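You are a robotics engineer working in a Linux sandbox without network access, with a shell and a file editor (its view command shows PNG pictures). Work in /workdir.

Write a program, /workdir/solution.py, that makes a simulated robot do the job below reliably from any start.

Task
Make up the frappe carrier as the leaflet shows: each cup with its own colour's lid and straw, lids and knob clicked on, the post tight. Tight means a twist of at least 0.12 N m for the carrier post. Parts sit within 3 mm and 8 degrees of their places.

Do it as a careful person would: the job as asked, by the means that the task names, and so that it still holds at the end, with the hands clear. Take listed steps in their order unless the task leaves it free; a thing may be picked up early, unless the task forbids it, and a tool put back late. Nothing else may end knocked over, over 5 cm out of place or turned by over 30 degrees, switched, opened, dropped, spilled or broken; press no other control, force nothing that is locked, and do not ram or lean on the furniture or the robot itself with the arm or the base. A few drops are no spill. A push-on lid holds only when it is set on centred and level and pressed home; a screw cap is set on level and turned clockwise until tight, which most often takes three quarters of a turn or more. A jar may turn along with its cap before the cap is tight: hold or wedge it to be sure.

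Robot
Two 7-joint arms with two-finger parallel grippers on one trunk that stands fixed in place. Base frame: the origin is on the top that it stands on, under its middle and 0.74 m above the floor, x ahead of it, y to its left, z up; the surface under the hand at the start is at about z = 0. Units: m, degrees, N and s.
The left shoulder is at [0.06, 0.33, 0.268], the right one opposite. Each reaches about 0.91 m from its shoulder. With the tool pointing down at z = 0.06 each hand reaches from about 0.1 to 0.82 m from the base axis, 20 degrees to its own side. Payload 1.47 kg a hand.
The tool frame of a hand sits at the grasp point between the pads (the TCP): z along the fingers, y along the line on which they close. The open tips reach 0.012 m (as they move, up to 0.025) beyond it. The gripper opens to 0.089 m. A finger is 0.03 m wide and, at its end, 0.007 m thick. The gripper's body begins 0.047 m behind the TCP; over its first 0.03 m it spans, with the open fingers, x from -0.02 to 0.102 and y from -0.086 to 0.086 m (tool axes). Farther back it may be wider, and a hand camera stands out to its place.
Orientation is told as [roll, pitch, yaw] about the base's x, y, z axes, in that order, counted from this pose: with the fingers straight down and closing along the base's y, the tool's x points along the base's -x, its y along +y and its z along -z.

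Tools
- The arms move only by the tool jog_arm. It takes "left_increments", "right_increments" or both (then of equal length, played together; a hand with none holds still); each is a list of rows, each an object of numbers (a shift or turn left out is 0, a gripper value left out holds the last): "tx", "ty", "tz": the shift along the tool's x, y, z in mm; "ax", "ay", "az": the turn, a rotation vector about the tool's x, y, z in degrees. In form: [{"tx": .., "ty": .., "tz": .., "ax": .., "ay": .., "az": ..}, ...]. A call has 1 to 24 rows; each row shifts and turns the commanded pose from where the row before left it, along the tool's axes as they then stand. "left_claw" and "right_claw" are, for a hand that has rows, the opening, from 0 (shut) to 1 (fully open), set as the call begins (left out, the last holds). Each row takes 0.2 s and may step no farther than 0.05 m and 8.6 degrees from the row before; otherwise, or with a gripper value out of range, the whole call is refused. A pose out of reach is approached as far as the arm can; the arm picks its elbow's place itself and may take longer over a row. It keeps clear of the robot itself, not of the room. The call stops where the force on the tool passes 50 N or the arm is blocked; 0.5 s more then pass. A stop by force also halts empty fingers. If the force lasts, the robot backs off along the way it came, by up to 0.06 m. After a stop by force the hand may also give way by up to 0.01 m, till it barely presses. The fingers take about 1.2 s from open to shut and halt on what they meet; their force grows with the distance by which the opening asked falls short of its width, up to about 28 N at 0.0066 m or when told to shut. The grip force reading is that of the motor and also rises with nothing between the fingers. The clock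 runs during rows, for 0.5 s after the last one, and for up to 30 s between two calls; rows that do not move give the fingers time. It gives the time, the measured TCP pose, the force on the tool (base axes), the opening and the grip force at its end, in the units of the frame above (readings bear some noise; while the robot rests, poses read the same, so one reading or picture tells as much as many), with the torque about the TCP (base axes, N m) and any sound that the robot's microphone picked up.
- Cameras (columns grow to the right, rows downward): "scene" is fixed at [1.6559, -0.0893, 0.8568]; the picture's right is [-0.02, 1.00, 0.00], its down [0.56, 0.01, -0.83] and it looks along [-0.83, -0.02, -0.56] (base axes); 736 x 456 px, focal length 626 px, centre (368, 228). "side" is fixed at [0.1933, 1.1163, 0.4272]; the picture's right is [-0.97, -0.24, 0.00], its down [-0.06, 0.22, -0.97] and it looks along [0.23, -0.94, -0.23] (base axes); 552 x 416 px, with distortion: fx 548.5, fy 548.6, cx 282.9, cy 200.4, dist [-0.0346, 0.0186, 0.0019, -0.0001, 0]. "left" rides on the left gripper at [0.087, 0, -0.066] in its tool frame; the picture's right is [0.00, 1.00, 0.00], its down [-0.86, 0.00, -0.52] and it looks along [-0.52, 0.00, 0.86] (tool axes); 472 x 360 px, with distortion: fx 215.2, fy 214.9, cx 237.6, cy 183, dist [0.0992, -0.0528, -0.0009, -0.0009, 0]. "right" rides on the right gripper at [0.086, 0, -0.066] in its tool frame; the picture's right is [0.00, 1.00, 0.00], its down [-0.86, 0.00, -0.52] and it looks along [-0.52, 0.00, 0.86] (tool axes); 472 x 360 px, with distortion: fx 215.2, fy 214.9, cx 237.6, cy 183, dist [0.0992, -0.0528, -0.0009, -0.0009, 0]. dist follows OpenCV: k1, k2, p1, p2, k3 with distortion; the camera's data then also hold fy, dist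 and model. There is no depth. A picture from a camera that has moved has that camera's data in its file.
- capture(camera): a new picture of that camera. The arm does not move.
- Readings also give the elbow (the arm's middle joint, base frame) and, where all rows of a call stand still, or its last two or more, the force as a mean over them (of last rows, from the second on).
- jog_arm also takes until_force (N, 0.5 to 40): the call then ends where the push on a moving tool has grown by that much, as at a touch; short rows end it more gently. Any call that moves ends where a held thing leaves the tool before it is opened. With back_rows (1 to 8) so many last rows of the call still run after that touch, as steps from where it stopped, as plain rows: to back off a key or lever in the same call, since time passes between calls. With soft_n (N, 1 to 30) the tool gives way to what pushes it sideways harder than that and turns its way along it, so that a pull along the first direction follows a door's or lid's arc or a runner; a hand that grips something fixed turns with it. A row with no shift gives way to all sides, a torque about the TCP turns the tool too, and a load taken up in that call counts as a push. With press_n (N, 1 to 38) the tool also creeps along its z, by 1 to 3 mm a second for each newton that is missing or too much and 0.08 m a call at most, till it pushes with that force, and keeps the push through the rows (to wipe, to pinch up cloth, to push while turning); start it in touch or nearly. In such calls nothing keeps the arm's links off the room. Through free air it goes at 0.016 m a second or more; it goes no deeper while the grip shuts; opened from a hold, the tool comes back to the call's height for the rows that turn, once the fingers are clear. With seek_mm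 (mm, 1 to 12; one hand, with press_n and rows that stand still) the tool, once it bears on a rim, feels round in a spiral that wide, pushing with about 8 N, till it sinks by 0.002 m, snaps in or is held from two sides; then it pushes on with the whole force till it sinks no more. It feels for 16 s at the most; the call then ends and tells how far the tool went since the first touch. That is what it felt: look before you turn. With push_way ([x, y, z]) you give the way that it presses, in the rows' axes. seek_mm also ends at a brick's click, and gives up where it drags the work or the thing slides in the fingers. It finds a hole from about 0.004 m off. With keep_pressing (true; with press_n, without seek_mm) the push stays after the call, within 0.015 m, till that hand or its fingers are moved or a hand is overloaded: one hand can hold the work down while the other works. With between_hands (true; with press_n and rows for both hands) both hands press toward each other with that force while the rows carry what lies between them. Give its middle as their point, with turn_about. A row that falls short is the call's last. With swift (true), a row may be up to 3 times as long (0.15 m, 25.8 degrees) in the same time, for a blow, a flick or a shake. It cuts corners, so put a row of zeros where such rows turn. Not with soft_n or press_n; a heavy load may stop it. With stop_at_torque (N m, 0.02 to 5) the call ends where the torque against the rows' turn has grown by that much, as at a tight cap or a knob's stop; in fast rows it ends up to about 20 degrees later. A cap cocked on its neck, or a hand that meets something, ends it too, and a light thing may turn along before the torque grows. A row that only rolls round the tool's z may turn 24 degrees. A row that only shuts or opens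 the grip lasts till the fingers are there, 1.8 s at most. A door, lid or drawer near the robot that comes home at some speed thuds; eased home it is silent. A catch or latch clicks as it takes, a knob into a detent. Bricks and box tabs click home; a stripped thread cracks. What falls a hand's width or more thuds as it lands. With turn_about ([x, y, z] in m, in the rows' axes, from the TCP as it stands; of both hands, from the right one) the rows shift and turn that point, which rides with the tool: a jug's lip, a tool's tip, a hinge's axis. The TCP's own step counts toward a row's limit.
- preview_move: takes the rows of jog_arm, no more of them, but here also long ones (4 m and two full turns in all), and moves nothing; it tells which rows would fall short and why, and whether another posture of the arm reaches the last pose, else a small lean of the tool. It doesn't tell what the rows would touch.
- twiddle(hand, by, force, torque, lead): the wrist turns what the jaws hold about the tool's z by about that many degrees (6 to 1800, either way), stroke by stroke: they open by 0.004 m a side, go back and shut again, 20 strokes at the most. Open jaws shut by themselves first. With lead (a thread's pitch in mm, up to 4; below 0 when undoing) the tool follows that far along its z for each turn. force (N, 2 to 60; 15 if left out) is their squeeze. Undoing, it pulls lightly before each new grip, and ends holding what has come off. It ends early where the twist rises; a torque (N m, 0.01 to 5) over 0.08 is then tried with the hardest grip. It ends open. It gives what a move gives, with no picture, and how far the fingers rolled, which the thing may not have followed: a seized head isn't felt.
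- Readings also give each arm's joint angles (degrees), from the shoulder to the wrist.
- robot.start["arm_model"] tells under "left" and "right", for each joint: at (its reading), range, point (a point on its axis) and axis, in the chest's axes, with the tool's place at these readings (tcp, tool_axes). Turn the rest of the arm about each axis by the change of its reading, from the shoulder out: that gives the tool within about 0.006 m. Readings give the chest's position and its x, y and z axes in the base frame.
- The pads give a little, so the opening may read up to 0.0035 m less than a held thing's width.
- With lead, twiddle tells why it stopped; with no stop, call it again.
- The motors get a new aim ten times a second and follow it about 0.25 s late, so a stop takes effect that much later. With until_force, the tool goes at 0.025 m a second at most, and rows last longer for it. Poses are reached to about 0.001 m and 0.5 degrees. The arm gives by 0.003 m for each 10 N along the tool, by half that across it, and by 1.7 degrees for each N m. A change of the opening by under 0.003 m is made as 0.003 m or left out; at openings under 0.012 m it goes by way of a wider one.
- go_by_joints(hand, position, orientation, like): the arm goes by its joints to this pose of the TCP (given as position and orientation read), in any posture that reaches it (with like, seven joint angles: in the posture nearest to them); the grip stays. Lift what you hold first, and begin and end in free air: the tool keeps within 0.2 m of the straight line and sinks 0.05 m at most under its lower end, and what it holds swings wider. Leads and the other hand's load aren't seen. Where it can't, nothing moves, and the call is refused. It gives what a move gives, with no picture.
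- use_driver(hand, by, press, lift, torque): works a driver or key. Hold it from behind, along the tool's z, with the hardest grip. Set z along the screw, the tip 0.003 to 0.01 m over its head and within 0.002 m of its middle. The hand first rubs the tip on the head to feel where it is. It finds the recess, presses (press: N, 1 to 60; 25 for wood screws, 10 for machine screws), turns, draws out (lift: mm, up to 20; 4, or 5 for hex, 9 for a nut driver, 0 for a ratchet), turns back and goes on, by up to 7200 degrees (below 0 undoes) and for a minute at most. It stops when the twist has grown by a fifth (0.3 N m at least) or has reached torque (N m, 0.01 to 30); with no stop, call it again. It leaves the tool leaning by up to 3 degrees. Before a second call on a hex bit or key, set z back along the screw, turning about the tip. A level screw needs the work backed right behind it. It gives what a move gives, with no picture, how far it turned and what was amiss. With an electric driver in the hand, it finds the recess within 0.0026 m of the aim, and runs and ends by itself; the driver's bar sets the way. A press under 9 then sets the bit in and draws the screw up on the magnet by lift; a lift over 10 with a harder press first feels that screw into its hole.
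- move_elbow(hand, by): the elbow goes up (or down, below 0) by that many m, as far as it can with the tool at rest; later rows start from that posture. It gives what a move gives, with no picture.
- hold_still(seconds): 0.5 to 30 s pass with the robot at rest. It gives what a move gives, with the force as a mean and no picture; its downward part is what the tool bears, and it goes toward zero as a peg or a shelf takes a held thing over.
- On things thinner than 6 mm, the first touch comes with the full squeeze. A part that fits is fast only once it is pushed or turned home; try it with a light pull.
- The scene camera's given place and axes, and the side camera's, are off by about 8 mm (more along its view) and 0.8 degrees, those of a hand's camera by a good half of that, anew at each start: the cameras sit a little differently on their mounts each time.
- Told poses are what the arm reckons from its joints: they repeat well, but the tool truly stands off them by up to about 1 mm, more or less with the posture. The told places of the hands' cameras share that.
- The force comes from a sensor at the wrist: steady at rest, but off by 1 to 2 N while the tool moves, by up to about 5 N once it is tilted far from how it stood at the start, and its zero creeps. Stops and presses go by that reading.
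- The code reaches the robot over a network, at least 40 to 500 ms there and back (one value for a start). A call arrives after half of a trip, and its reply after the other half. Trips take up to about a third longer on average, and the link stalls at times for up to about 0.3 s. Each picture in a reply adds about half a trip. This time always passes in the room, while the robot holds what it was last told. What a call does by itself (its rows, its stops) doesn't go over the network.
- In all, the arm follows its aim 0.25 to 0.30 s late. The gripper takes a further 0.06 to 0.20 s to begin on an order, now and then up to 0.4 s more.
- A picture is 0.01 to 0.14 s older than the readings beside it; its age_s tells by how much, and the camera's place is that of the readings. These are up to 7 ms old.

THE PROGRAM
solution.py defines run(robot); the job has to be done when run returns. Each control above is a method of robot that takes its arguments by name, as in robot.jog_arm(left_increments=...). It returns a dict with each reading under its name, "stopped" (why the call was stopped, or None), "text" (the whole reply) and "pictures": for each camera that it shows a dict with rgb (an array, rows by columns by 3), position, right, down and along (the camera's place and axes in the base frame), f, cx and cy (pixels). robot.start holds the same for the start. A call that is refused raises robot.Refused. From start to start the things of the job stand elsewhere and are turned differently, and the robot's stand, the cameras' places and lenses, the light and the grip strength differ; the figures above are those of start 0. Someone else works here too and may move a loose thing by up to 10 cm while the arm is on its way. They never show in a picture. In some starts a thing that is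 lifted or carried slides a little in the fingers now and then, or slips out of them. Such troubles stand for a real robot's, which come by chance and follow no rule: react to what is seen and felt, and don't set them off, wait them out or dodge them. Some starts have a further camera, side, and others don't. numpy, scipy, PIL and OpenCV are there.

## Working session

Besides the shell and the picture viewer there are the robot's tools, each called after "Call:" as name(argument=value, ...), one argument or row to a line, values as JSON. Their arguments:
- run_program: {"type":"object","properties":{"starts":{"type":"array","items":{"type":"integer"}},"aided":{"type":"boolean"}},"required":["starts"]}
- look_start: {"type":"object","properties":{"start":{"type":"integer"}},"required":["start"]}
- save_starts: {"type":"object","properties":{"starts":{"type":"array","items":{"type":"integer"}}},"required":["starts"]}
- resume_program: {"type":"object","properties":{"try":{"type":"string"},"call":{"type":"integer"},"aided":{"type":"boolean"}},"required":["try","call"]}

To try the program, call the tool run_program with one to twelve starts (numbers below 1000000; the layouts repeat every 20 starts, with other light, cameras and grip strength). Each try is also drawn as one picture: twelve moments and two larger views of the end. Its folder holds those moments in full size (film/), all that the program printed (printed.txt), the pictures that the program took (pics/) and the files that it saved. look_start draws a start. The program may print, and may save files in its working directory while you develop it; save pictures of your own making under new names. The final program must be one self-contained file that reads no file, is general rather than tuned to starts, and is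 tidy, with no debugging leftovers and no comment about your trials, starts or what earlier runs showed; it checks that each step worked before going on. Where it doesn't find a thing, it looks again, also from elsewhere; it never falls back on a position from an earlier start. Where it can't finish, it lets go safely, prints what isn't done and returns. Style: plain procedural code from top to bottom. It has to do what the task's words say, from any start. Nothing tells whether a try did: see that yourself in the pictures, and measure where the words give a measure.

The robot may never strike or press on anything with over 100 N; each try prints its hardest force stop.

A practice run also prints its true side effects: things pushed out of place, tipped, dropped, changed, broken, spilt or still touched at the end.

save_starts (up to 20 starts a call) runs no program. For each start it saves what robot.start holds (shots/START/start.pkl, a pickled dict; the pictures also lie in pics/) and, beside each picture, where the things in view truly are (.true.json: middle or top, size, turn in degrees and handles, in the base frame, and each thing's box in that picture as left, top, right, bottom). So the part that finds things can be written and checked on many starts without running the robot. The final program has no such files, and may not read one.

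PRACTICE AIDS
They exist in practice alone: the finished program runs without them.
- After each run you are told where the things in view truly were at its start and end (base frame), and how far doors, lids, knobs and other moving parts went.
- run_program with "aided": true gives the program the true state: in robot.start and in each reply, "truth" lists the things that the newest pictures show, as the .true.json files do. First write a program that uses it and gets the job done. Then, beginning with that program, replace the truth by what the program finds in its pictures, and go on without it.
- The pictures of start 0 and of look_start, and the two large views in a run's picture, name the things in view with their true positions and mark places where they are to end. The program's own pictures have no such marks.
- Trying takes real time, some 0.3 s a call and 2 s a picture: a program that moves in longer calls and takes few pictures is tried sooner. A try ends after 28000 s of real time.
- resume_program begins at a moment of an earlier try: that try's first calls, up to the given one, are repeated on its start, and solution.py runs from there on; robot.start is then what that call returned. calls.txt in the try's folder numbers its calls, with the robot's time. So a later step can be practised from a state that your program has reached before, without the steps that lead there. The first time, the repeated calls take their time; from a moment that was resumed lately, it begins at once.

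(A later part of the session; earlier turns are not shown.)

```bash
cd /workdir; sed -n 271,520p src/e_job.py
```

```text
    expect(follow([(place + sidestep(turn) + height * UP, turn) for height in (0.025, 0.06)], step=0.0125))


def set_down(thing, stop=None):
    """Leaves the held part at a free spot."""
    for p, a, settled in itertools.chain([stop] if stop else [], resting_poses(thing, obstacles())):
        if carry(thing, p, a, 0.025):
            measure_grip(thing, look())
            follow([aim(thing, p + 0.012 * UP, a)], step=0.005, until_force=4)
            follow([aim(thing, p - 0.005 * UP, a)], step=0.0015, until_force=2.5)
            let_go(thing)
            axis = leaning(settled, np.arctan2(a[1], a[0]))
            thing.update(p=rest(thing, middle(thing)[None, :2], axis[None], relief(thing))[0], a=axis, last=p)
            return
    raise RuntimeError(f"there is no free spot for the {thing['name']}")


def line_up(thing):
    """Brings the held part right over its seat, going by pictures of both; False if the grip doesn't allow it."""
    clear = {'lid': 0.035, 'knob': 0.035, 'straw': 0.085}.get(thing['kind'], 0.014)
    for _ in range(5):
        p, depth = goal(thing)
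        if tilt(-thing['held'][1]) > LEANS[thing['kind']] or not carry(thing, p, UP, depth + clear):
            return False
        if thing['kind'] == 'straw':  # Its foot would not show against the lid.
            follow([aim(thing, thing['p'] + 0.018 * unit(sight_line(thing['p']) * [1, 1, 0]), UP)], step=0.006, until_force=4)
        view, expected = look(), thing['p']
        held = measure_grip(thing, view)
        if not measure_carrier([view]):
            return False
        if seat_of(thing):
            fit(seat_of(thing), [view], (0.0015, 0.0015, 1e-4, 1e-4, 1e-4, 1e-4))
        if held > 0.3 and np.linalg.norm(goal(thing)[0] - p) + np.linalg.norm(thing['p'] - expected) < 0.005 and tilt(thing['a']) < 4:
            return True
    return False


def feel_for_seat(thing):
    """Dips the held part where its seat most likely is, until it goes in; returns that place, or None.

    Each touch rules out the places near it, and on a chamfer its height tells how far off the seat is.
    """
    (p, depth), (play, chamfer), side = goal(thing), SEATS[thing['kind']], tool_pose()[1][:, 1]
    grid = np.mgrid[-0.008:0.008:65j, -0.008:0.008:65j].transpose(1, 2, 0)
    seats = p + grid @ [np.cross(side, UP), side]
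    belief, levels, above = (1 + np.sum((grid / (0.0016, 0.0009)) ** 2, 2)) ** -2, [], depth
    for _ in range(14):
        fits = 0.02 + np.exp(-0.5 * len(levels) * np.var(levels, 0) / 0.0003 ** 2) if levels else 1
        spot = seats.reshape(-1, 3)[np.argmax(cv2.GaussianBlur(belief * fits, (0, 0), play / 0.0004))]
        for height, step in ((0.008, 0.005), (0.003, 0.002)):
            follow([aim(thing, spot + (max(above, depth) + height) * UP, UP)], step=step, until_force=4)
        follow([aim(thing, spot + (depth - 0.008) * UP, UP)], step=0.0012, until_force=3)
        above = load()['p'][2] - p[2]
        if above < depth + (0.004 if thing['kind'] == 'lid' else -0.004):
            return spot
        if above > depth + 0.012:
            break
        if not chamfer and not levels:  # The foot lies nearer or farther on the line of sight than was thought.
            sight = sight_line(thing['p'])
            seats = seats + (above - depth) * sight * [1, 1, 0] / min(sight[2], -0.5)
        misses = np.linalg.norm((seats - thing['p'])[..., :2], axis=2)
        belief = belief * (1 - 0.98 * np.exp(-(misses / play) ** 4))
        levels.append(above - np.minimum(misses, play + chamfer) * (chamfer > 0))
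    return None


def lower(thing):
    """Lets the held part down into its seat; tells whether it went all the way."""
    spot = feel_for_seat(thing)
    if spot is None or thing['p'][2] > spot[2] + 0.015 and follow([aim(thing, spot + 0.008 * UP, UP)], step=0.005, until_force=4):
        return False
    follow([aim(thing, spot - 0.004 * UP, UP)], step=0.0012, until_force=3)
    return thing['kind'] == 'lid' or load()['p'][2] - spot[2] < 0.007


def press():
    """Pushes down, harder each time, until a click is heard; tells whether one was."""
    for force in (13, 20, 28, 36):
        if not state['clicked']:
            rise(-0.006 - 0.0006 * force, step=0.0012, until_force=force)
    rise(min(0.012, max(0, reading('contact_force')[2]) * 0.0003), step=0.003)
    return state['clicked']


def press_knob(knob):
    """Pushes the knob home with the shut fingers: it takes more than the pads can hold it against."""
    turn = upright_tool(swing(*tool_pose()[::-1])[3])
    touch = knob['p'] + (size(knob)[1] + finger_reach(0)) * UP
    expect(follow([(touch + 0.03 * UP, turn)], step=0.01, claw=0))
    set_gap(0)
    follow([(touch - 0.005 * UP, turn)], step=0.002, until_force=3)
    home = press()
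    expect(rise(0.06, step=0.012, claw=knob['gap']))
    return home


def tighten(post):
    """Screws the held post down until the wrist feels it tight; the fingers end open."""
    load()
    post['held'] = None
    for turn in (1000, 120, 120, 120, 120, 120, 120):
        if 'torque asked' in str(call('twiddle', hand=state['hand'], by=turn, lead=1.25, torque=0.17)['stopped']):
            return True
    return False


def measure_seat(thing, views):
    """Measures a part that was let go at its goal; tells how well it fits there."""
    measure_carrier(views[-1:])
    p = goal(thing)[0]
    thing['p'], thing['a'] = p, UP
    fit(thing, views, (0.003, 0.003, 0.001, 0.01, 0.01, 0.01), (4, 3, 2, 1.5))
    if np.linalg.norm(thing['p'] - p) > 0.004 or tilt(thing['a']) > 5 or thing['kind'] in ('post', 'knob'):
        thing['p'], thing['a'] = p, UP
    return match(thing, views)[0]


def sits(thing):
    """Looks whether a part stands in its place; where a picture leaves a doubt, from more sides."""
    views, thing['placed'] = [look()], True
    while measure_seat(thing, views) < PLAIN[thing['kind']]:
        if len(views) == 3:
            thing.update(score=match(thing, views)[0], placed=False)
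            return not has_moved(thing, views, 0.12, 0.45) and thing['score'] > 0.6 * PLAIN[thing['kind']]
        views.append(look_at(middle(thing), 0.22, views))
    return True


def put_in(thing):
    """Puts the held part in its place and makes it fast; False if it has to be gripped anew first."""
    kind = thing['kind']
    for _ in range(3):
        if not line_up(thing):
            return False
        state['clicked'] = False
        if lower(thing) and (kind != 'lid' or press()):
            break
        print(f"The {thing['name']} did not go in; trying again.")
        expect(rise(goal(thing)[1] + 0.01, step=0.008))
    else:
        return False
    foot, axis = thing['held']
    in_line = tilt(-axis) < 4 and np.linalg.norm(np.cross(foot, axis)) < 0.004
    fast = kind == 'lid' or kind == 'post' and in_line and tighten(thing)
    let_go(thing)
    if fast or kind == 'knob' and press_knob(thing):
        thing['placed'] = True
        measure_seat(thing, [look()])
    elif kind not in ('post', 'knob'):
        thing['placed'] = sits(thing)
    return True


def recover():
    """After a mishap: frees the hand, keeping a part that it still holds, and looks for one that fell."""
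    thing = load()
    call('hold_still', seconds=1)
    if not thing:
        set_gap(reading('finger_gap') + 0.012)
        rise(np.clip(0.25 - reading('position')[2], 0.01, 0.07), step=0.012)
    elif reading('finger_gap') > 0.4 * thing['width']:
        rise(0.04, step=0.01)
    else:
        thing['held'], thing['moved'] = None, state['count']
        over_seat = thing is state['due'] and np.linalg.norm((thing['p'] - goal(thing)[0])[:2]) < 0.012
        rise(0.05, step=0.02, claw=thing['gap'])
        seated = over_seat and sits(thing)
        thing['placed'] = seated and thing['kind'] not in FASTENED
        if not seated:
            seek(thing)


def give_up():
    """Leaves a part that the hand still holds at a free spot, or else on what is below it."""
    thing = load()
    try:
        if thing:
            set_down(thing)
    except TROUBLES:
        if load():
            rise(-reading('position')[2], step=0.005, until_force=3)
            let_go(thing)


def bring(thing):
    """Brings one part to its place, by way of free spots where the grip has to change."""
    state['due'], mishap = thing, False
    for _ in range(14):
        try:
            if mishap:
                mishap = False
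                recover()
            elif load():
                if load() is not thing or state['hand'] == 'left' or not put_in(thing):
                    set_down(load())
            else:
                stop = take(thing)
                if stop or not put_in(thing):
                    set_down(thing, stop)
        except TROUBLES as trouble:
            print(f"{thing['name']}: {trouble}")
            mishap = True
        if thing['placed'] or seat_of(thing) and not seat_of(thing)['placed']:
            break
    give_up()


def next_part():
    """The part whose turn it is: of the first kind that isn't done, the one tried least. None if all are in place."""
    waiting = [thing for kind in SHAPES for thing in things.values() if thing['kind'] == kind and not thing['placed']]
    return min((thing for thing in waiting if thing['kind'] == waiting[0]['kind']), key=lambda thing: thing['tries'], default=None)


def look_over():
    """Looks from three sides whether all that was put in is still in place."""
    review(look_from_sides(on_carrier(0, 0, 0.06), 0.3, lowest=0.25))


def run(robot):
    state.update(robot=robot, reply=robot.start, count=0, views=[], barred=[], fixtures=list(STAND), clicked=False,
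                 mount={name: np.zeros(6) for name in ('left', 'right', 'scene')},
                 white={name: np.array([133.0, 122.0, 110.0]) for name in ('left', 'right', 'scene')})
    list_things()
    try:
        for state['hand'] in ('right', 'left'):
            rise(max(0, 0.4 - reading('position')[2]))
        park()
        state['hand'] = 'right'
        go_by_joints(*ready_pose())
        survey()
        while next_part() and next_part()['tries'] < 3:
            thing = next_part()
            thing['tries'] += 1
            bring(thing)
            if not next_part():
                look_over()
        travel(*ready_pose())
    except TROUBLES as trouble:
        print(f'Stopping: {trouble}')
    missing = [thing['name'] for thing in things.values() if thing['kind'] in SHAPES and not thing['placed']]
    print('Not done: ' + ', '.join(missing) if missing else 'All parts are in place.')
```

```bash
cd /workdir; grep -n "sugar" runs/015_start41/log.txt | head -40 | cut -c1-220
```

```text
56:  32   99.4  = adopt None sugar tin p [0.3258 0.0636 0.0087] tilt 0.0 ERR [ 0.8 -0.4  0.7] true tilt 0  
84:  32   99.4    sugar tin 0.67 p [0.3258 0.0636 0.0087] tilt 0.0 ERR [ 0.8 -0.4  0.7] true tilt 0
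664: 351  985.4 bring sugar tin
665: 351  985.4  take sugar tin
666: 351  985.4   = plan ([0.3258, 0.0636, 0.0797],..,0.0390,0.0530) sugar tin p [0.3258 0.0636 0.0087] tilt 0.0 ERR [ 0.8 -0.4  0.7] true tilt 0  
668: 353  992.3   = locate False sugar tin p [0.3252 0.0642 0.0087] tilt 0.0 ERR [0.2 0.2 0.7] true tilt 0 m 0.58/1.0 v79 
669: 353  992.3   = plan ([0.3252, 0.0642, 0.0797],..,0.0390,0.0530) sugar tin p [0.3252 0.0642 0.0087] tilt 0.0 ERR [0.2 0.2 0.7] true tilt 0  
671: 355  997.4   = locate False sugar tin p [0.3253 0.0642 0.0087] tilt 0.0 ERR [0.3 0.2 0.7] true tilt 0 m 0.59/1.0 v80 
672: 355  997.4   = plan ([0.3253, 0.0642, 0.0797],..,0.0390,0.0530) sugar tin p [0.3253 0.0642 0.0087] tilt 0.0 ERR [0.3 0.2 0.7] true tilt 0  
674: 357 1002.6   = locate False sugar tin p [0.3254 0.0643 0.0087] tilt 0.0 ERR [0.4 0.3 0.7] true tilt 0 m 0.60/1.0 v81 
675: 357 1002.6   = plan ([0.3254, 0.0643, 0.0797],..,0.0390,0.0530) sugar tin p [0.3254 0.0643 0.0087] tilt 0.0 ERR [0.4 0.3 0.7] true tilt 0  
677: 359 1007.5   = locate False sugar tin p [0.3255 0.0642 0.0087] tilt 0.0 ERR [0.5 0.2 0.7] true tilt 0 m 0.51/1.0 v82 
678: 359 1007.5   = plan ([0.3255, 0.0642, 0.0797],..,0.0390,0.0530) sugar tin p [0.3255 0.0642 0.0087] tilt 0.0 ERR [0.5 0.2 0.7] true tilt 0  
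680: 361 1012.9   = locate False sugar tin p [0.3257 0.0643 0.0087] tilt 0.0 ERR [0.7 0.3 0.7] true tilt 0 m 0.60/1.0 v83 
681: 361 1012.9   = plan ([0.3257, 0.0643, 0.0797],..,0.0390,0.0530) sugar tin p [0.3257 0.0643 0.0087] tilt 0.0 ERR [0.7 0.3 0.7] true tilt 0  
683: 363 1017.9   = locate False sugar tin p [0.3255 0.0644 0.0087] tilt 0.0 ERR [0.5 0.4 0.7] true tilt 0 m 0.60/1.0 v84 
684: 363 1017.9  PRINT sugar tin: the sugar tin can't be made out
690: 366 1025.2  take sugar tin
691: 366 1025.2   = plan ([0.3255, 0.0644, 0.0797],..,0.0390,0.0530) sugar tin p [0.3255 0.0644 0.0087] tilt 0.0 ERR [0.5 0.4 0.7] true tilt 0  
693: 368 1028.7   = locate False sugar tin p [0.3254 0.0641 0.0087] tilt 0.0 ERR [0.4 0.1 0.7] true tilt 0 m 0.59/1.0 v85 
694: 368 1028.7   = plan ([0.3254, 0.0641, 0.0797],..,0.0390,0.0530) sugar tin p [0.3254 0.0641 0.0087] tilt 0.0 ERR [0.4 0.1 0.7] true tilt 0  
696: 370 1033.7   = locate False sugar tin p [0.3254 0.0644 0.0087] tilt 0.0 ERR [0.4 0.4 0.7] true tilt 0 m 0.58/1.0 v86 
697: 370 1033.7   = plan ([0.3254, 0.0644, 0.0797],..,0.0390,0.0530) sugar tin p [0.3254 0.0644 0.0087] tilt 0.0 ERR [0.4 0.4 0.7] true tilt 0  
699: 372 1038.8   = locate False sugar tin p [0.3253 0.0643 0.0087] tilt 0.0 ERR [0.3 0.3 0.7] true tilt 0 m 0.58/1.0 v87 
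700: 372 1038.8   = plan ([0.3253, 0.0643, 0.0797],..,0.0390,0.0530) sugar tin p [0.3253 0.0643 0.0087] tilt 0.0 ERR [0.3 0.3 0.7] true tilt 0  
702: 374 1043.5   = locate False sugar tin p [0.3256 0.0644 0.0087] tilt 0.0 ERR [0.6 0.4 0.7] true tilt 0 m 0.58/1.0 v88 
703: 374 1043.5   = plan ([0.3256, 0.0644, 0.0797],..,0.0390,0.0530) sugar tin p [0.3256 0.0644 0.0087] tilt 0.0 ERR [0.6 0.4 0.7] true tilt 0  
705: 376 1048.5   = locate False sugar tin p [0.3255 0.0643 0.0087] tilt 0.0 ERR [0.5 0.3 0.7] true tilt 0 m 0.59/1.0 v89 
706: 376 1048.5   = plan ([0.3255, 0.0643, 0.0797],..,0.0390,0.0530) sugar tin p [0.3255 0.0643 0.0087] tilt 0.0 ERR [0.5 0.3 0.7] true tilt 0  
708: 378 1053.5   = locate False sugar tin p [0.3255 0.0641 0.0087] tilt 0.0 ERR [0.5 0.1 0.7] true tilt 0 m 0.56/1.0 v90 
709: 378 1053.5  PRINT sugar tin: the sugar tin can't be made out
715: 381 1061.1  take sugar tin
716: 381 1061.1   = plan ([0.3255, 0.0641, 0.0797],..,0.0390,0.0530) sugar tin p [0.3255 0.0641 0.0087] tilt 0.0 ERR [0.5 0.1 0.7] true tilt 0  
718: 383 1064.4   = locate False sugar tin p [0.3254 0.0646 0.0087] tilt 0.0 ERR [0.4 0.6 0.7] true tilt 0 m 0.57/1.0 v91 
719: 383 1064.4   = plan ([0.3254, 0.0646, 0.0797],..,0.0390,0.0530) sugar tin p [0.3254 0.0646 0.0087] tilt 0.0 ERR [0.4 0.6 0.7] true tilt 0  
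721: 385 1069.2   = locate False sugar tin p [0.3255 0.0643 0.0087] tilt 0.0 ERR [0.5 0.3 0.7] true tilt 0 m 0.56/1.0 v92 
722: 385 1069.2   = plan ([0.3255, 0.0643, 0.0797],..,0.0390,0.0530) sugar tin p [0.3255 0.0643 0.0087] tilt 0.0 ERR [0.5 0.3 0.7] true tilt 0  
724: 387 1074.0   = locate False sugar tin p [0.3254 0.0642 0.0087] tilt 0.0 ERR [0.4 0.2 0.7] true tilt 0 m 0.56/1.0 v93 
725: 387 1074.0   = plan ([0.3254, 0.0642, 0.0797],..,0.0390,0.0530) sugar tin p [0.3254 0.0642 0.0087] tilt 0.0 ERR [0.4 0.2 0.7] true tilt 0  
727: 389 1078.7   = locate False sugar tin p [0.3254 0.0645 0.0087] tilt 0.0 ERR [0.4 0.5 0.7] true tilt 0 m 0.57/1.0 v94 
```

```bash
cd /workdir; grep -n "doubtful" tmp/src_ctx9/*.py; grep -n "PRINT\|DROP\|bring\|FAILED\|REVIEW" runs/015_start47/log.txt | cut -c1-170 | tail -90
```

```text
tmp/src_ctx9/d_look.py:188:def doubtful(thing, least):
tmp/src_ctx9/d_look.py:262:        return not doubtful(thing, 0.62)
tmp/src_ctx9/e_job.py:141:        if thing['p'] is None or doubtful(thing, 0.5) and not study(thing):
95:  34   95.0 bring post
137:  56  244.5 = bring None post p [ 0.5036 -0.1017  0.0275] tilt 0.0 ERR [ 0.6  0.3 -0.5] true tilt 0  cpu 8.8
139:  56  244.5 bring knob
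195:  89  307.7 = bring None knob p [ 0.5038 -0.1015  0.1775] tilt 0.0 ERR [ 0.8  0.5 -1. ] true tilt 0  cpu 9.0
197:  89  307.7 bring milk pot 1
215: 100  329.6  PRINT milk pot 1: the milk pot 1 slipped out of the fingers
231: 109  351.4    REVIEW knob 0.55/1.4 post 0.74/1.9
321: 156  462.0 = bring None milk pot 1 p [ 0.6221 -0.1426  0.0162] tilt 0.1 ERR [0.2 0.4 0.2] true tilt 0  cpu 35.9
323: 156  462.0 bring milk pot 2
360: 174  497.1 = bring None milk pot 2 p [ 0.3856 -0.0607  0.0162] tilt 0.2 ERR [0.6 0.3 0.2] true tilt 0  cpu 8.2
362: 174  497.1 bring milk pot 3
399: 192  531.5 = bring None milk pot 3 p [0.465  0.0175 0.0161] tilt 0.1 ERR [1.  0.6 0.1] true tilt 0  cpu 9.4
401: 192  531.5 bring milk pot 4
459: 227  637.2  PRINT milk pot 4: the milk pot 4 slipped out of the fingers
475: 236  659.3    REVIEW knob 0.13/0.0 post 0.59/0.9 pot 1 0.63/0.9 pot 2 0.83/2.5 pot 3 0.65/0.3
602: 308  853.1 = bring None milk pot 4 p [ 0.5432 -0.2206  0.0161] tilt 0.1 ERR [0.2 0.4 0.1] true tilt 0  cpu 77.2
604: 308  853.1 bring sugar tin
641: 326  892.2 = bring None sugar tin p [ 0.425  -0.0216  0.0159] tilt 0.2 ERR [-0.1  0.3 -0.1] true tilt 0  cpu 10.4
643: 326  892.2 bring coffee tin
681: 345  931.5 = bring None coffee tin p [ 0.5818 -0.1815  0.0159] tilt 0.1 ERR [-0.2  0.5 -0.1] true tilt 0  cpu 9.9
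683: 345  931.5 bring red cup
720: 363  968.6 = bring None red cup p [ 0.5048 -0.1662  0.0161] tilt 0.4 ERR [-0.4  0.1  0.1] true tilt 0  cpu 10.5
722: 363  968.6 bring yellow cup
759: 381 1008.4 = bring None yellow cup p [ 0.5677 -0.1046  0.0162] tilt 0.6 ERR [ 1.1 -0.5  0.2] true tilt 0  cpu 10.3
761: 381 1008.4 bring green cup
798: 399 1046.5 = bring None green cup p [ 0.5025 -0.0377  0.0162] tilt 0.5 ERR [0.6 0.8 0.2] true tilt 0  cpu 10.1
800: 399 1046.5 bring blue cup
854: 426 1113.0 = bring None blue cup p [ 0.438  -0.099   0.0162] tilt 0.5 ERR [-0.6  1.   0.2] true tilt 0  cpu 16.1
856: 426 1113.0 bring red lid
899: 449 1164.0 = bring None red lid p [ 0.5042 -0.1667  0.1095] tilt 0.1  cpu 10.3
901: 449 1164.0 bring yellow lid
958: 478 1235.2 = bring None yellow lid p [ 0.5683 -0.1037  0.1095] tilt 0.0  cpu 15.8
960: 478 1235.2 bring green lid
1001: 505 1294.2  PRINT green lid: the green lid slipped out of the fingers
1017: 514 1316.0    REVIEW red cup 0.57/1.6 yellow cup 0.67/0.9 green cup 0.67/0.3 blue cup 0.69/0.1 red lid 0.65/2.0 yellow lid 0.69/1.6 sugar tin 0.13/0.0 coffee tin 0.
1078: 543 1393.4 = bring None green lid p [ 0.5037 -0.037   0.1094] tilt 0.1  cpu 38.2
1080: 543 1393.4 bring blue lid
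1122: 565 1443.7 = bring None blue lid p [ 0.439  -0.099   0.1094] tilt 0.1  cpu 9.3
1124: 565 1443.7 bring red straw
1144: 578 1474.5  PRINT red straw: the red straw slipped out of the fingers
1162: 589 1500.3    REVIEW red cup 0.49/1.9 yellow cup 0.56/1.5 green cup 0.54/1.0 blue cup 0.53/1.8 red lid 0.64/3.0 yellow lid 0.68/2.3 green lid 0.62/1.7 blue lid 0.66
1314: 680 1727.2   PRINT The red straw did not go in; trying again.
1337: 695 1756.1   PRINT The red straw did not go in; trying again.
1360: 710 1785.0   PRINT The red straw did not go in; trying again.
1433: 750 1888.0 = bring None red straw p [ 0.5052 -0.1663  0.0191] tilt 0.2 ERR [ 0.1 -0.5 -0.9] true tilt 0  cpu 80.9
1435: 750 1888.0 bring yellow straw
1455: 763 1916.2  PRINT yellow straw: the yellow straw slipped out of the fingers
1481: 777 1949.8    REVIEW red cup 0.48/1.4 yellow cup 0.52/1.6 green cup 0.55/1.7 blue cup 0.56/1.5 red lid 0.62/2.2 yellow lid 0.66/2.5 green lid 0.62/2.3 blue lid 0.65
1514: 791 1992.6  PRINT yellow straw: the arm was stopped: it fell short
1522: 794 1997.7  PRINT yellow straw: the arm was stopped: it fell short
1530: 797 2003.6  PRINT yellow straw: the arm was stopped: it fell short
1538: 800 2008.5  PRINT yellow straw: the arm was stopped: it fell short
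1546: 803 2013.9  PRINT yellow straw: the arm was stopped: it fell short
1554: 806 2019.2  PRINT yellow straw: the arm was stopped: it fell short
1567: 813 2033.3 = bring None yellow straw p [ 0.4709 -0.0956  0.1426] tilt 90.5 ERR [-18.6  -6.7 109.9] true tilt 90  cpu 39.8
1569: 813 2033.3 FAILED yellow straw
1570: 813 2033.3 bring green straw
1610: 834 2084.3 = bring None green straw p [ 0.5036 -0.0384  0.018 ] tilt 0.1 ERR [ 0.6  0.5 -2. ] true tilt 0  cpu 13.1
1612: 834 2084.3 bring blue straw
1631: 846 2111.0  PRINT blue straw: the blue straw slipped out of the fingers
1648: 856 2131.8    REVIEW red cup 0.68/0.4 yellow cup 0.34/0.0 green cup 0.65/0.6 blue cup 0.58/1.5 red lid 0.49/0.4 yellow lid 0.13/0.0 green lid 0.48/0.3 blue lid 0.59
1721: 894 2238.5  PRINT blue straw: the blue straw slipped out of the fingers
1737: 903 2260.8    REVIEW red cup 0.24/0.0 yellow cup 0.24/0.1 green cup 0.55/0.7 blue cup 0.61/0.2 red lid 0.13/0.0 yellow lid 0.13/0.0 green lid 0.48/0.5 blue lid 0.47
1803: 935 2358.4 = bring None blue straw p [ 0.4388 -0.0987  0.0201] tilt 0.1 ERR [0.7 1.4 0.1] true tilt 0  cpu 68.2
1828: 943 2379.3  REVIEW red cup 0.49/1.5 yellow cup 0.54/1.5 green cup 0.42/1.5 blue cup 0.53/1.7 red lid 0.61/2.0 yellow lid 0.65/2.6 green lid 0.61/2.2 blue lid 0.64/2
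1830: 943 2379.3 bring yellow straw
1883: 970 2454.3 = bring None yellow straw p [ 0.5679 -0.1034  0.0181] tilt 0.1 ERR [-0.2  0.7 -1.9] true tilt 1  cpu 14.4
1909: 980 2482.1  REVIEW red cup 0.47/1.5 yellow cup 0.52/1.8 green cup 0.15/1.5 blue cup 0.52/1.5 red lid 0.57/2.4 yellow lid 0.64/2.5 green lid 0.01/2.3 blue lid 0.61/2
1914: 983 2501.9 PRINT All parts are in place.
```

```bash
cd /workdir; W=220 ./L 015_start47 935 990 | cut -c1-230; grep -n "REVIEW" runs/015_start47/log.txt | tail -2
```

```text
 935 2358.4 = look_at v204 
 935 2358.4 = measure_carrier True m 0.68/0.2 v204 c [ 0.5034 -0.101 ] 134.78 
 935 2358.4 = measure_seat 0.6636 blue straw p [ 0.4388 -0.0987 0.0201] tilt 0.1 ERR [0.7 1.4 0.1] tt 0 m 0.54/0.4 v204 cpu 2.1
 935 2358.4 = sits True blue straw p [ 0.4388 -0.0987 0.0201] tilt 0.1 ERR [0.7 1.4 0.1] tt 0 cpu 4.6
 935 2358.4 = put_in True blue straw p [ 0.4388 -0.0987 0.0201] tilt 0.1 ERR [0.7 1.4 0.1] tt 0 cpu 9.2
 935 2358.4 give_up
 935 2358.4 = give_up None 
 935 2358.4 = bring None blue straw p [ 0.4388 -0.0987 0.0201] tilt 0.1 ERR [0.7 1.4 0.1] tt 0 cpu 68.2
 935 2358.4 CHECKPOINT 935 blue straw
 935 2358.4 look_over
 935 2358.4 look_at [0.5034,-0.101,0.06] 0.3000
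 936 2358.4 > j 1 [0.4231,-0.0787,0.2349] [0.2,0.0,-60.0] gap 0.0889 F [0.6,-0.1,0.5] 
 937 2362.1 > j 8 {'claw': 1.0} [0.521,-0.0346,0.2495] [-0.2,-0.4,-104.8] gap 0.0889 F [0.7,-0.3,0.2] 
 938 2364.3 = look_at v205 
 938 2364.3 look_at [0.5034,-0.101,0.06] 0.3000
 939 2364.3 > j 24 {'claw': 1.0} [0.5375,-0.1602,0.2509] [-0.2,-0.3,119.6] gap 0.0889 F [0.7,-0.1,0.3] 
 940 2370.4 = look_at v206 
 940 2370.4 look_at [0.5034,-0.101,0.06] 0.3000
 941 2370.4 > j 17 {'claw': 1.0} [0.488,-0.1103,0.251] [-0.1,0.2,-128.5] gap 0.0889 F [0.8,-0.2,0.4] 
 942 2375.2 > j 17 {'claw': 1.0} [0.4439,-0.0674,0.2501] [0.0,0.0,-29.8] gap 0.0889 F [0.7,-0.4,0.4] 
 943 2379.3 = look_at v207 
 943 2379.3 = measure_carrier True m 0.67/0.2 v207 c [ 0.5036 -0.1016] 134.64 
 943 2379.3 has_moved red cup (v205,v206,v207)
 943 2379.3 = has_moved False red cup p [ 0.5048 -0.1656 0.0161] tilt 0.4 ERR [-0.4 1.7 0.1] tt 0 cpu 2.3
 943 2379.3 has_moved green cup (v205,v206,v207)
 943 2379.3 = has_moved False green cup p [ 0.5021 -0.0378 0.0162] tilt 0.5 ERR [-0.8 -0.3 0.2] tt 0 cpu 2.5
 943 2379.3 has_moved yellow straw (v205,v206,v207)
 943 2379.3 = has_moved True yellow straw p [ 0.4778 -0.0725 0.0313] tilt 90.0 ERR [-0.1 0.4 -0.8] tt 90 cpu 2.9
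 943 2379.3 REVIEW red cup 0.49/1.5 yellow cup 0.54/1.5 green cup 0.42/1.5 blue cup 0.53/1.7 red lid 0.61/2.0 yellow lid 0.65/2.6 green lid 0.61/2.2 blue lid 0.64/2.5 red straw 0.51/0.8 green straw 0.49/1.1 blue straw 0.
 943 2379.3 = look_over None cpu 12.9
 943 2379.3 bring yellow straw
 943 2379.3 take yellow straw
 943 2379.3 study yellow straw
 943 2379.3 look_at [0.5509,-0.0556,0.0312] 0.2000
 944 2379.3 > j 18 {'claw': 1.0} [0.5616,-0.0092,0.1874] [0.0,-0.2,-105.0] gap 0.0889 F [0.7,-0.4,0.6] 
 945 2395.3 = look_at v208 
 945 2395.3 look_at [0.5509,-0.0556,0.0312] 0.2000
 946 2395.3 > j 16 {'claw': 1.0} [0.597,-0.0671,0.1878] [0.1,0.0,165.1] gap 0.0889 F [0.6,-0.3,0.3] 
 947 2399.7 = look_at v209 
 947 2399.7 look_at [0.5509,-0.0556,0.0312] 0.2000
 948 2399.7 > j 10 {'claw': 1.0} [0.5925,-0.0311,0.1877] [0.1,0.1,-150.4] gap 0.0889 F [0.6,-0.3,0.2] 
 949 2402.9 = look_at v210 
 949 2402.9 = study True yellow straw p [ 0.479 -0.0718 0.0322] tilt 89.8 ERR [1.2 0.6 0.4] tt 90 m 0.70/0.8 v210 cpu 4.9
 949 2402.9 = plan ([0.6191,-0.0403,0.0537],..,0.0080,0.0220) yellow straw p [ 0.479 -0.0718 0.0322] tilt 89.8 ERR [1.2 0.6 0.4] tt 90 
 950 2402.9 > j 5 {'claw': 0.25} [0.6183,-0.0399,0.114] [0.0,-14.7,-167.0] gap 0.0217 F [0.4,-0.4,0.2] 
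 951 2409.4 = locate True yellow straw p [ 0.478 -0.0722 0.0322] tilt 89.8 ERR [0.2 0.1 0.4] tt 90 m 0.72/0.9 v211 
 951 2409.4 grip yellow straw [0.6182,-0.0411,0.0537]
 952 2409.4 > j 1 [0.6187,-0.0408,0.1089] [-0.1,-15.1,-167.4] gap 0.0217 F [0.8,-0.2,0.4] 
 953 2411.5 > j 10 {'uf': 5} [0.6178,-0.0408,0.0652] [0.0,-14.7,-167.5] gap 0.0217 F [0.5,-0.3,0.6] 
 954 2414.2 > j 4 {'uf': 5} [0.6181,-0.0412,0.0536] [0.0,-14.7,-167.5] gap 0.0217 F [0.7,-0.2,0.4] 
 955 2415.6 > j 1 {'claw': 0.0} [0.6183,-0.0413,0.0538] [0.0,-14.6,-167.5] gap 0.0076 F [0.9,-0.2,0.6] 
 956 2417.1 = measure_grip 0.5927 yellow straw p [ 0.4776 -0.0726 0.0321] tilt 89.8 held [-134. 0.1 57.4] -75.2 ERR [-0.2 -0.3 0.3] tt 90 m 0.59/0.9 v212 
 956 2417.1 = grip None yellow straw p [ 0.4776 -0.0726 0.0321] tilt 89.8 held [-134. 0.1 57.4] -75.2 ERR [-0.2 -0.3 0.3] tt 90 
 956 2417.1 = take None yellow straw p [ 0.4776 -0.0726 0.0321] tilt 89.8 held [-134. 0.1 57.4] -75.2 ERR [-0.2 -0.3 0.3] tt 90 cpu 8.4
 956 2417.1 put_in yellow straw
 956 2417.1 line_up yellow straw
 957 2417.1 > j 6 [0.6186,-0.0414,0.1781] [0.0,-14.6,-167.5] gap 0.0076 F [0.8,-0.2,0.5] 
 958 2422.2 > j 18 [0.5352,-0.0687,0.3611] [-0.4,34.7,-114.8] gap 0.0076 F [0.7,-0.7,0.1] thud,thud,thud,thud 
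 959 2426.4 > j 18 [0.5789,-0.1218,0.3872] [-1.5,75.1,-61.3] gap 0.0076 F [0.8,-0.3,-0.2] 
 960 2430.7 > j 6 {'uf': 5} [0.5788,-0.1221,0.3616] [1.2,75.4,-58.7] gap 0.0076 F [0.5,-0.5,-0.2] 
 961 2432.6 > j 4 {'uf': 4} [0.5712,-0.1055,0.3616] [0.4,75.0,-60.0] gap 0.0076 F [0.6,-0.5,-0.1] 
 962 2434.1 = measure_grip 0.6538 yellow straw p [ 0.559 -0.085 0.2186] tilt 1.1 held [-132. -0.7 60. ] -74.0 ERR [0. 0.1 0.6] tt 0 m 0.65/1.0 v213 
 962 2434.1 = measure_carrier True m 0.23/0.0 v213 c [ 0.5036 -0.1016] 134.64 
 962 2434.1 = line_up True yellow straw p [ 0.559 -0.085 0.2186] tilt 1.1 held [-132. -0.7 60. ] -74.0 ERR [0. 0.1 0.6] tt 0 cpu 4.1
 962 2434.1 lower yellow straw
 962 2434.1 feel_for_seat yellow straw
 963 2434.1 > j 16 {'uf': 4} [0.5766,-0.1215,0.2835] [1.1,74.4,-58.9] gap 0.0076 F [0.6,-0.5,0.0] 
 964 2440.4 > j 3 {'uf': 4} [0.5775,-0.1222,0.2786] [0.4,74.0,-59.6] gap 0.0076 F [0.5,-0.6,0.0] 
 965 2441.7 > j 9 {'uf': 3} [0.5771,-0.1209,0.2677] [2.0,73.8,-58.0] gap 0.0076 F [0.5,-0.3,0.3] 
 965 2444.1 = feel_for_seat [0.5672,-0.1033,0.018] yellow straw p [ 0.5673 -0.1025 0.1242] tilt 0.2 held [-132. -0.7 60. ] -74.0 ERR [ 7. -16.4 -93.8] tt 0 
 966 2444.1 > j 20 {'uf': 4} [0.5782,-0.1221,0.1703] [2.1,73.8,-57.9] gap 0.0076 F [0.4,-0.4,0.0] 
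 967 2448.8 > j 11 {'uf': 3} [0.5782,-0.122,0.1644] [0.6,74.0,-59.4] gap 0.0076 F [0.6,-0.6,0.6] STOP row 9 : touch
 967 2451.2 = lower True yellow straw p [ 0.5673 -0.1037 0.021 ] tilt 0.2 held [-132. -0.7 60. ] -74.0 ERR [ 7.6 -17.5 -197. ] tt 0 
 968 2451.2 > j 1 {'claw': 0.25} [0.5782,-0.122,0.1644] [0.5,74.0,-59.4] gap 0.0217 F [0.7,-0.7,0.0] 
 969 2452.4 > j 6 [0.5775,-0.1221,0.2247] [0.6,73.9,-59.4] gap 0.0217 F [0.5,-0.6,-0.1] 
 970 2454.3 = measure_carrier True m 0.35/0.1 v214 c [ 0.5048 -0.1028] 134.59 
 970 2454.3 = measure_seat 0.6550 yellow straw p [ 0.5679 -0.1034 0.0181] tilt 0.1 ERR [-0.2 0.7 -1.9] tt 1 m 0.66/0.4 v214 
 970 2454.3 = sits True yellow straw p [ 0.5679 -0.1034 0.0181] tilt 0.1 ERR [-0.2 0.7 -1.9] tt 1 
 970 2454.3 = put_in True yellow straw p [ 0.5679 -0.1034 0.0181] tilt 0.1 ERR [-0.2 0.7 -1.9] tt 1 cpu 6.0
 970 2454.3 give_up
 970 2454.3 = give_up None 
 970 2454.3 = bring None yellow straw p [ 0.5679 -0.1034 0.0181] tilt 0.1 ERR [-0.2 0.7 -1.9] tt 1 cpu 14.4
 970 2454.3 CHECKPOINT 970 yellow straw
 970 2454.3 look_over
 970 2454.3 look_at [0.5048,-0.1028,0.06] 0.3000
 971 2454.3 > j 16 {'claw': 1.0} [0.571,-0.1295,0.2362] [-34.3,6.1,-141.9] gap 0.0889 F [0.7,-0.3,-0.2] 
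 972 2460.6 > j 16 {'claw': 1.0} [0.5651,-0.1357,0.2497] [0.0,-0.2,149.6] gap 0.0889 F [0.6,-0.4,0.5] 
 973 2464.4 > move_elbow {'by': 0.04} [0.565,-0.1361,0.2496] [0.0,-0.2,149.6] gap 0.0889 F [0.3,-0.9,0.5] 
 974 2465.9 = look_at v215 
 974 2465.9 look_at [0.5048,-0.1028,0.06] 0.3000
 975 2465.9 > j 13 {'claw': 1.0} [0.5136,-0.0862,0.2497] [0.0,0.1,-128.8] gap 0.0889 F [0.5,-0.4,0.4] 
 976 2469.8 > j 13 {'claw': 1.0} [0.4701,-0.0438,0.2513] [0.1,0.1,-59.8] gap 0.0889 F [0.4,-0.5,0.2] 
 977 2473.0 = look_at v216 
 977 2473.0 look_at [0.5048,-0.1028,0.06] 0.3000
 978 2473.0 > j 18 {'claw': 1.0} [0.4708,-0.1067,0.2501] [-0.1,0.2,173.2] gap 0.0889 F [0.6,-0.3,0.2] 
 979 2477.8 > j 18 {'claw': 1.0} [0.4713,-0.163,0.2497] [-0.2,-0.2,60.2] gap 0.0889 F [0.4,-0.2,0.3] 
 980 2482.1 = look_at v217 
 980 2482.1 = measure_carrier True m 0.69/0.2 v217 c [ 0.5034 -0.1019] 134.65 
 980 2482.1 has_moved red cup (v215,v216,v217)
 980 2482.1 = has_moved False red cup p [ 0.5047 -0.1659 0.0161] tilt 0.4 ERR [-0.5 1.4 0.1] tt 0 cpu 2.3
 980 2482.1 has_moved green cup (v215,v216,v217)
 980 2482.1 = has_moved False green cup p [ 0.5019 -0.0382 0.0162] tilt 0.5 ERR [-771. -359.6 779.2] tt 87 cpu 2.5
 980 2482.1 has_moved green straw (v215,v216,v217)
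 980 2482.1 = has_moved False green straw p [ 0.5037 -0.0386 0.018 ] tilt 0.1 ERR [-1460.2 -571.7 829. ] tt 90 cpu 2.7
 980 2482.1 REVIEW red cup 0.47/1.5 yellow cup 0.52/1.8 green cup 0.15/1.5 blue cup 0.52/1.5 red lid 0.57/2.4 yellow lid 0.64/2.5 green lid 0.01/2.3 blue lid 0.61/2.3 red straw 0.53/1.2 green straw 0.01/1.2 blue straw 0.
 980 2482.1 = look_over None cpu 12.7
 981 2482.1 > j 14 [0.4031,-0.1725,0.2499] [-0.1,-0.2,149.6] gap 0.0889 F [0.6,-0.4,0.3] 
 982 2497.2 > j 14 [0.3107,-0.2299,0.4207] [-0.3,-0.1,-157.4] gap 0.0889 F [0.5,-0.3,0.1] 
 983 2500.6 > move_elbow {'by': 0.02} [0.3108,-0.2297,0.4205] [-0.3,-0.2,-157.4] gap 0.0889 F [0.3,-0.3,0.3] 
 983 2501.9 PRINT All parts are in place.
 983 2501.9 END cpu 598 real 5808 rss 227
1828: 943 2379.3  REVIEW red cup 0.49/1.5 yellow cup 0.54/1.5 green cup 0.42/1.5 blue cup 0.53/1.7 red lid 0.61/2.0 yellow lid 0.65/2.6 green lid 0.61/2.2 blue lid 0.64/2.5 red straw 0.51/0.8 green straw 0.49/1.1 blue straw 0.55/1.3 sugar tin 0.66/1.8 coffee tin 0.74/1.3 knob 0.53/3.0 post 0.55/1.2 pot 1 0.73/1.2 pot 2 0.81/1.5 pot 3 0.85/1.5 pot 4 0.82/1.5
1909: 980 2482.1  REVIEW red cup 0.47/1.5 yellow cup 0.52/1.8 green cup 0.15/1.5 blue cup 0.52/1.5 red lid 0.57/2.4 yellow lid 0.64/2.5 green lid 0.01/2.3 blue lid 0.61/2.3 red straw 0.53/1.2 green straw 0.01/1.2 blue straw 0.57/1.3 sugar tin 0.73/1.3 coffee tin 0.77/1.7 knob 0.48/3.0 post 0.55/1.3 pot 1 0.74/1.5 pot 2 0.82/1.3 pot 3 0.82/1.5 pot 4 0.84/1.5
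```

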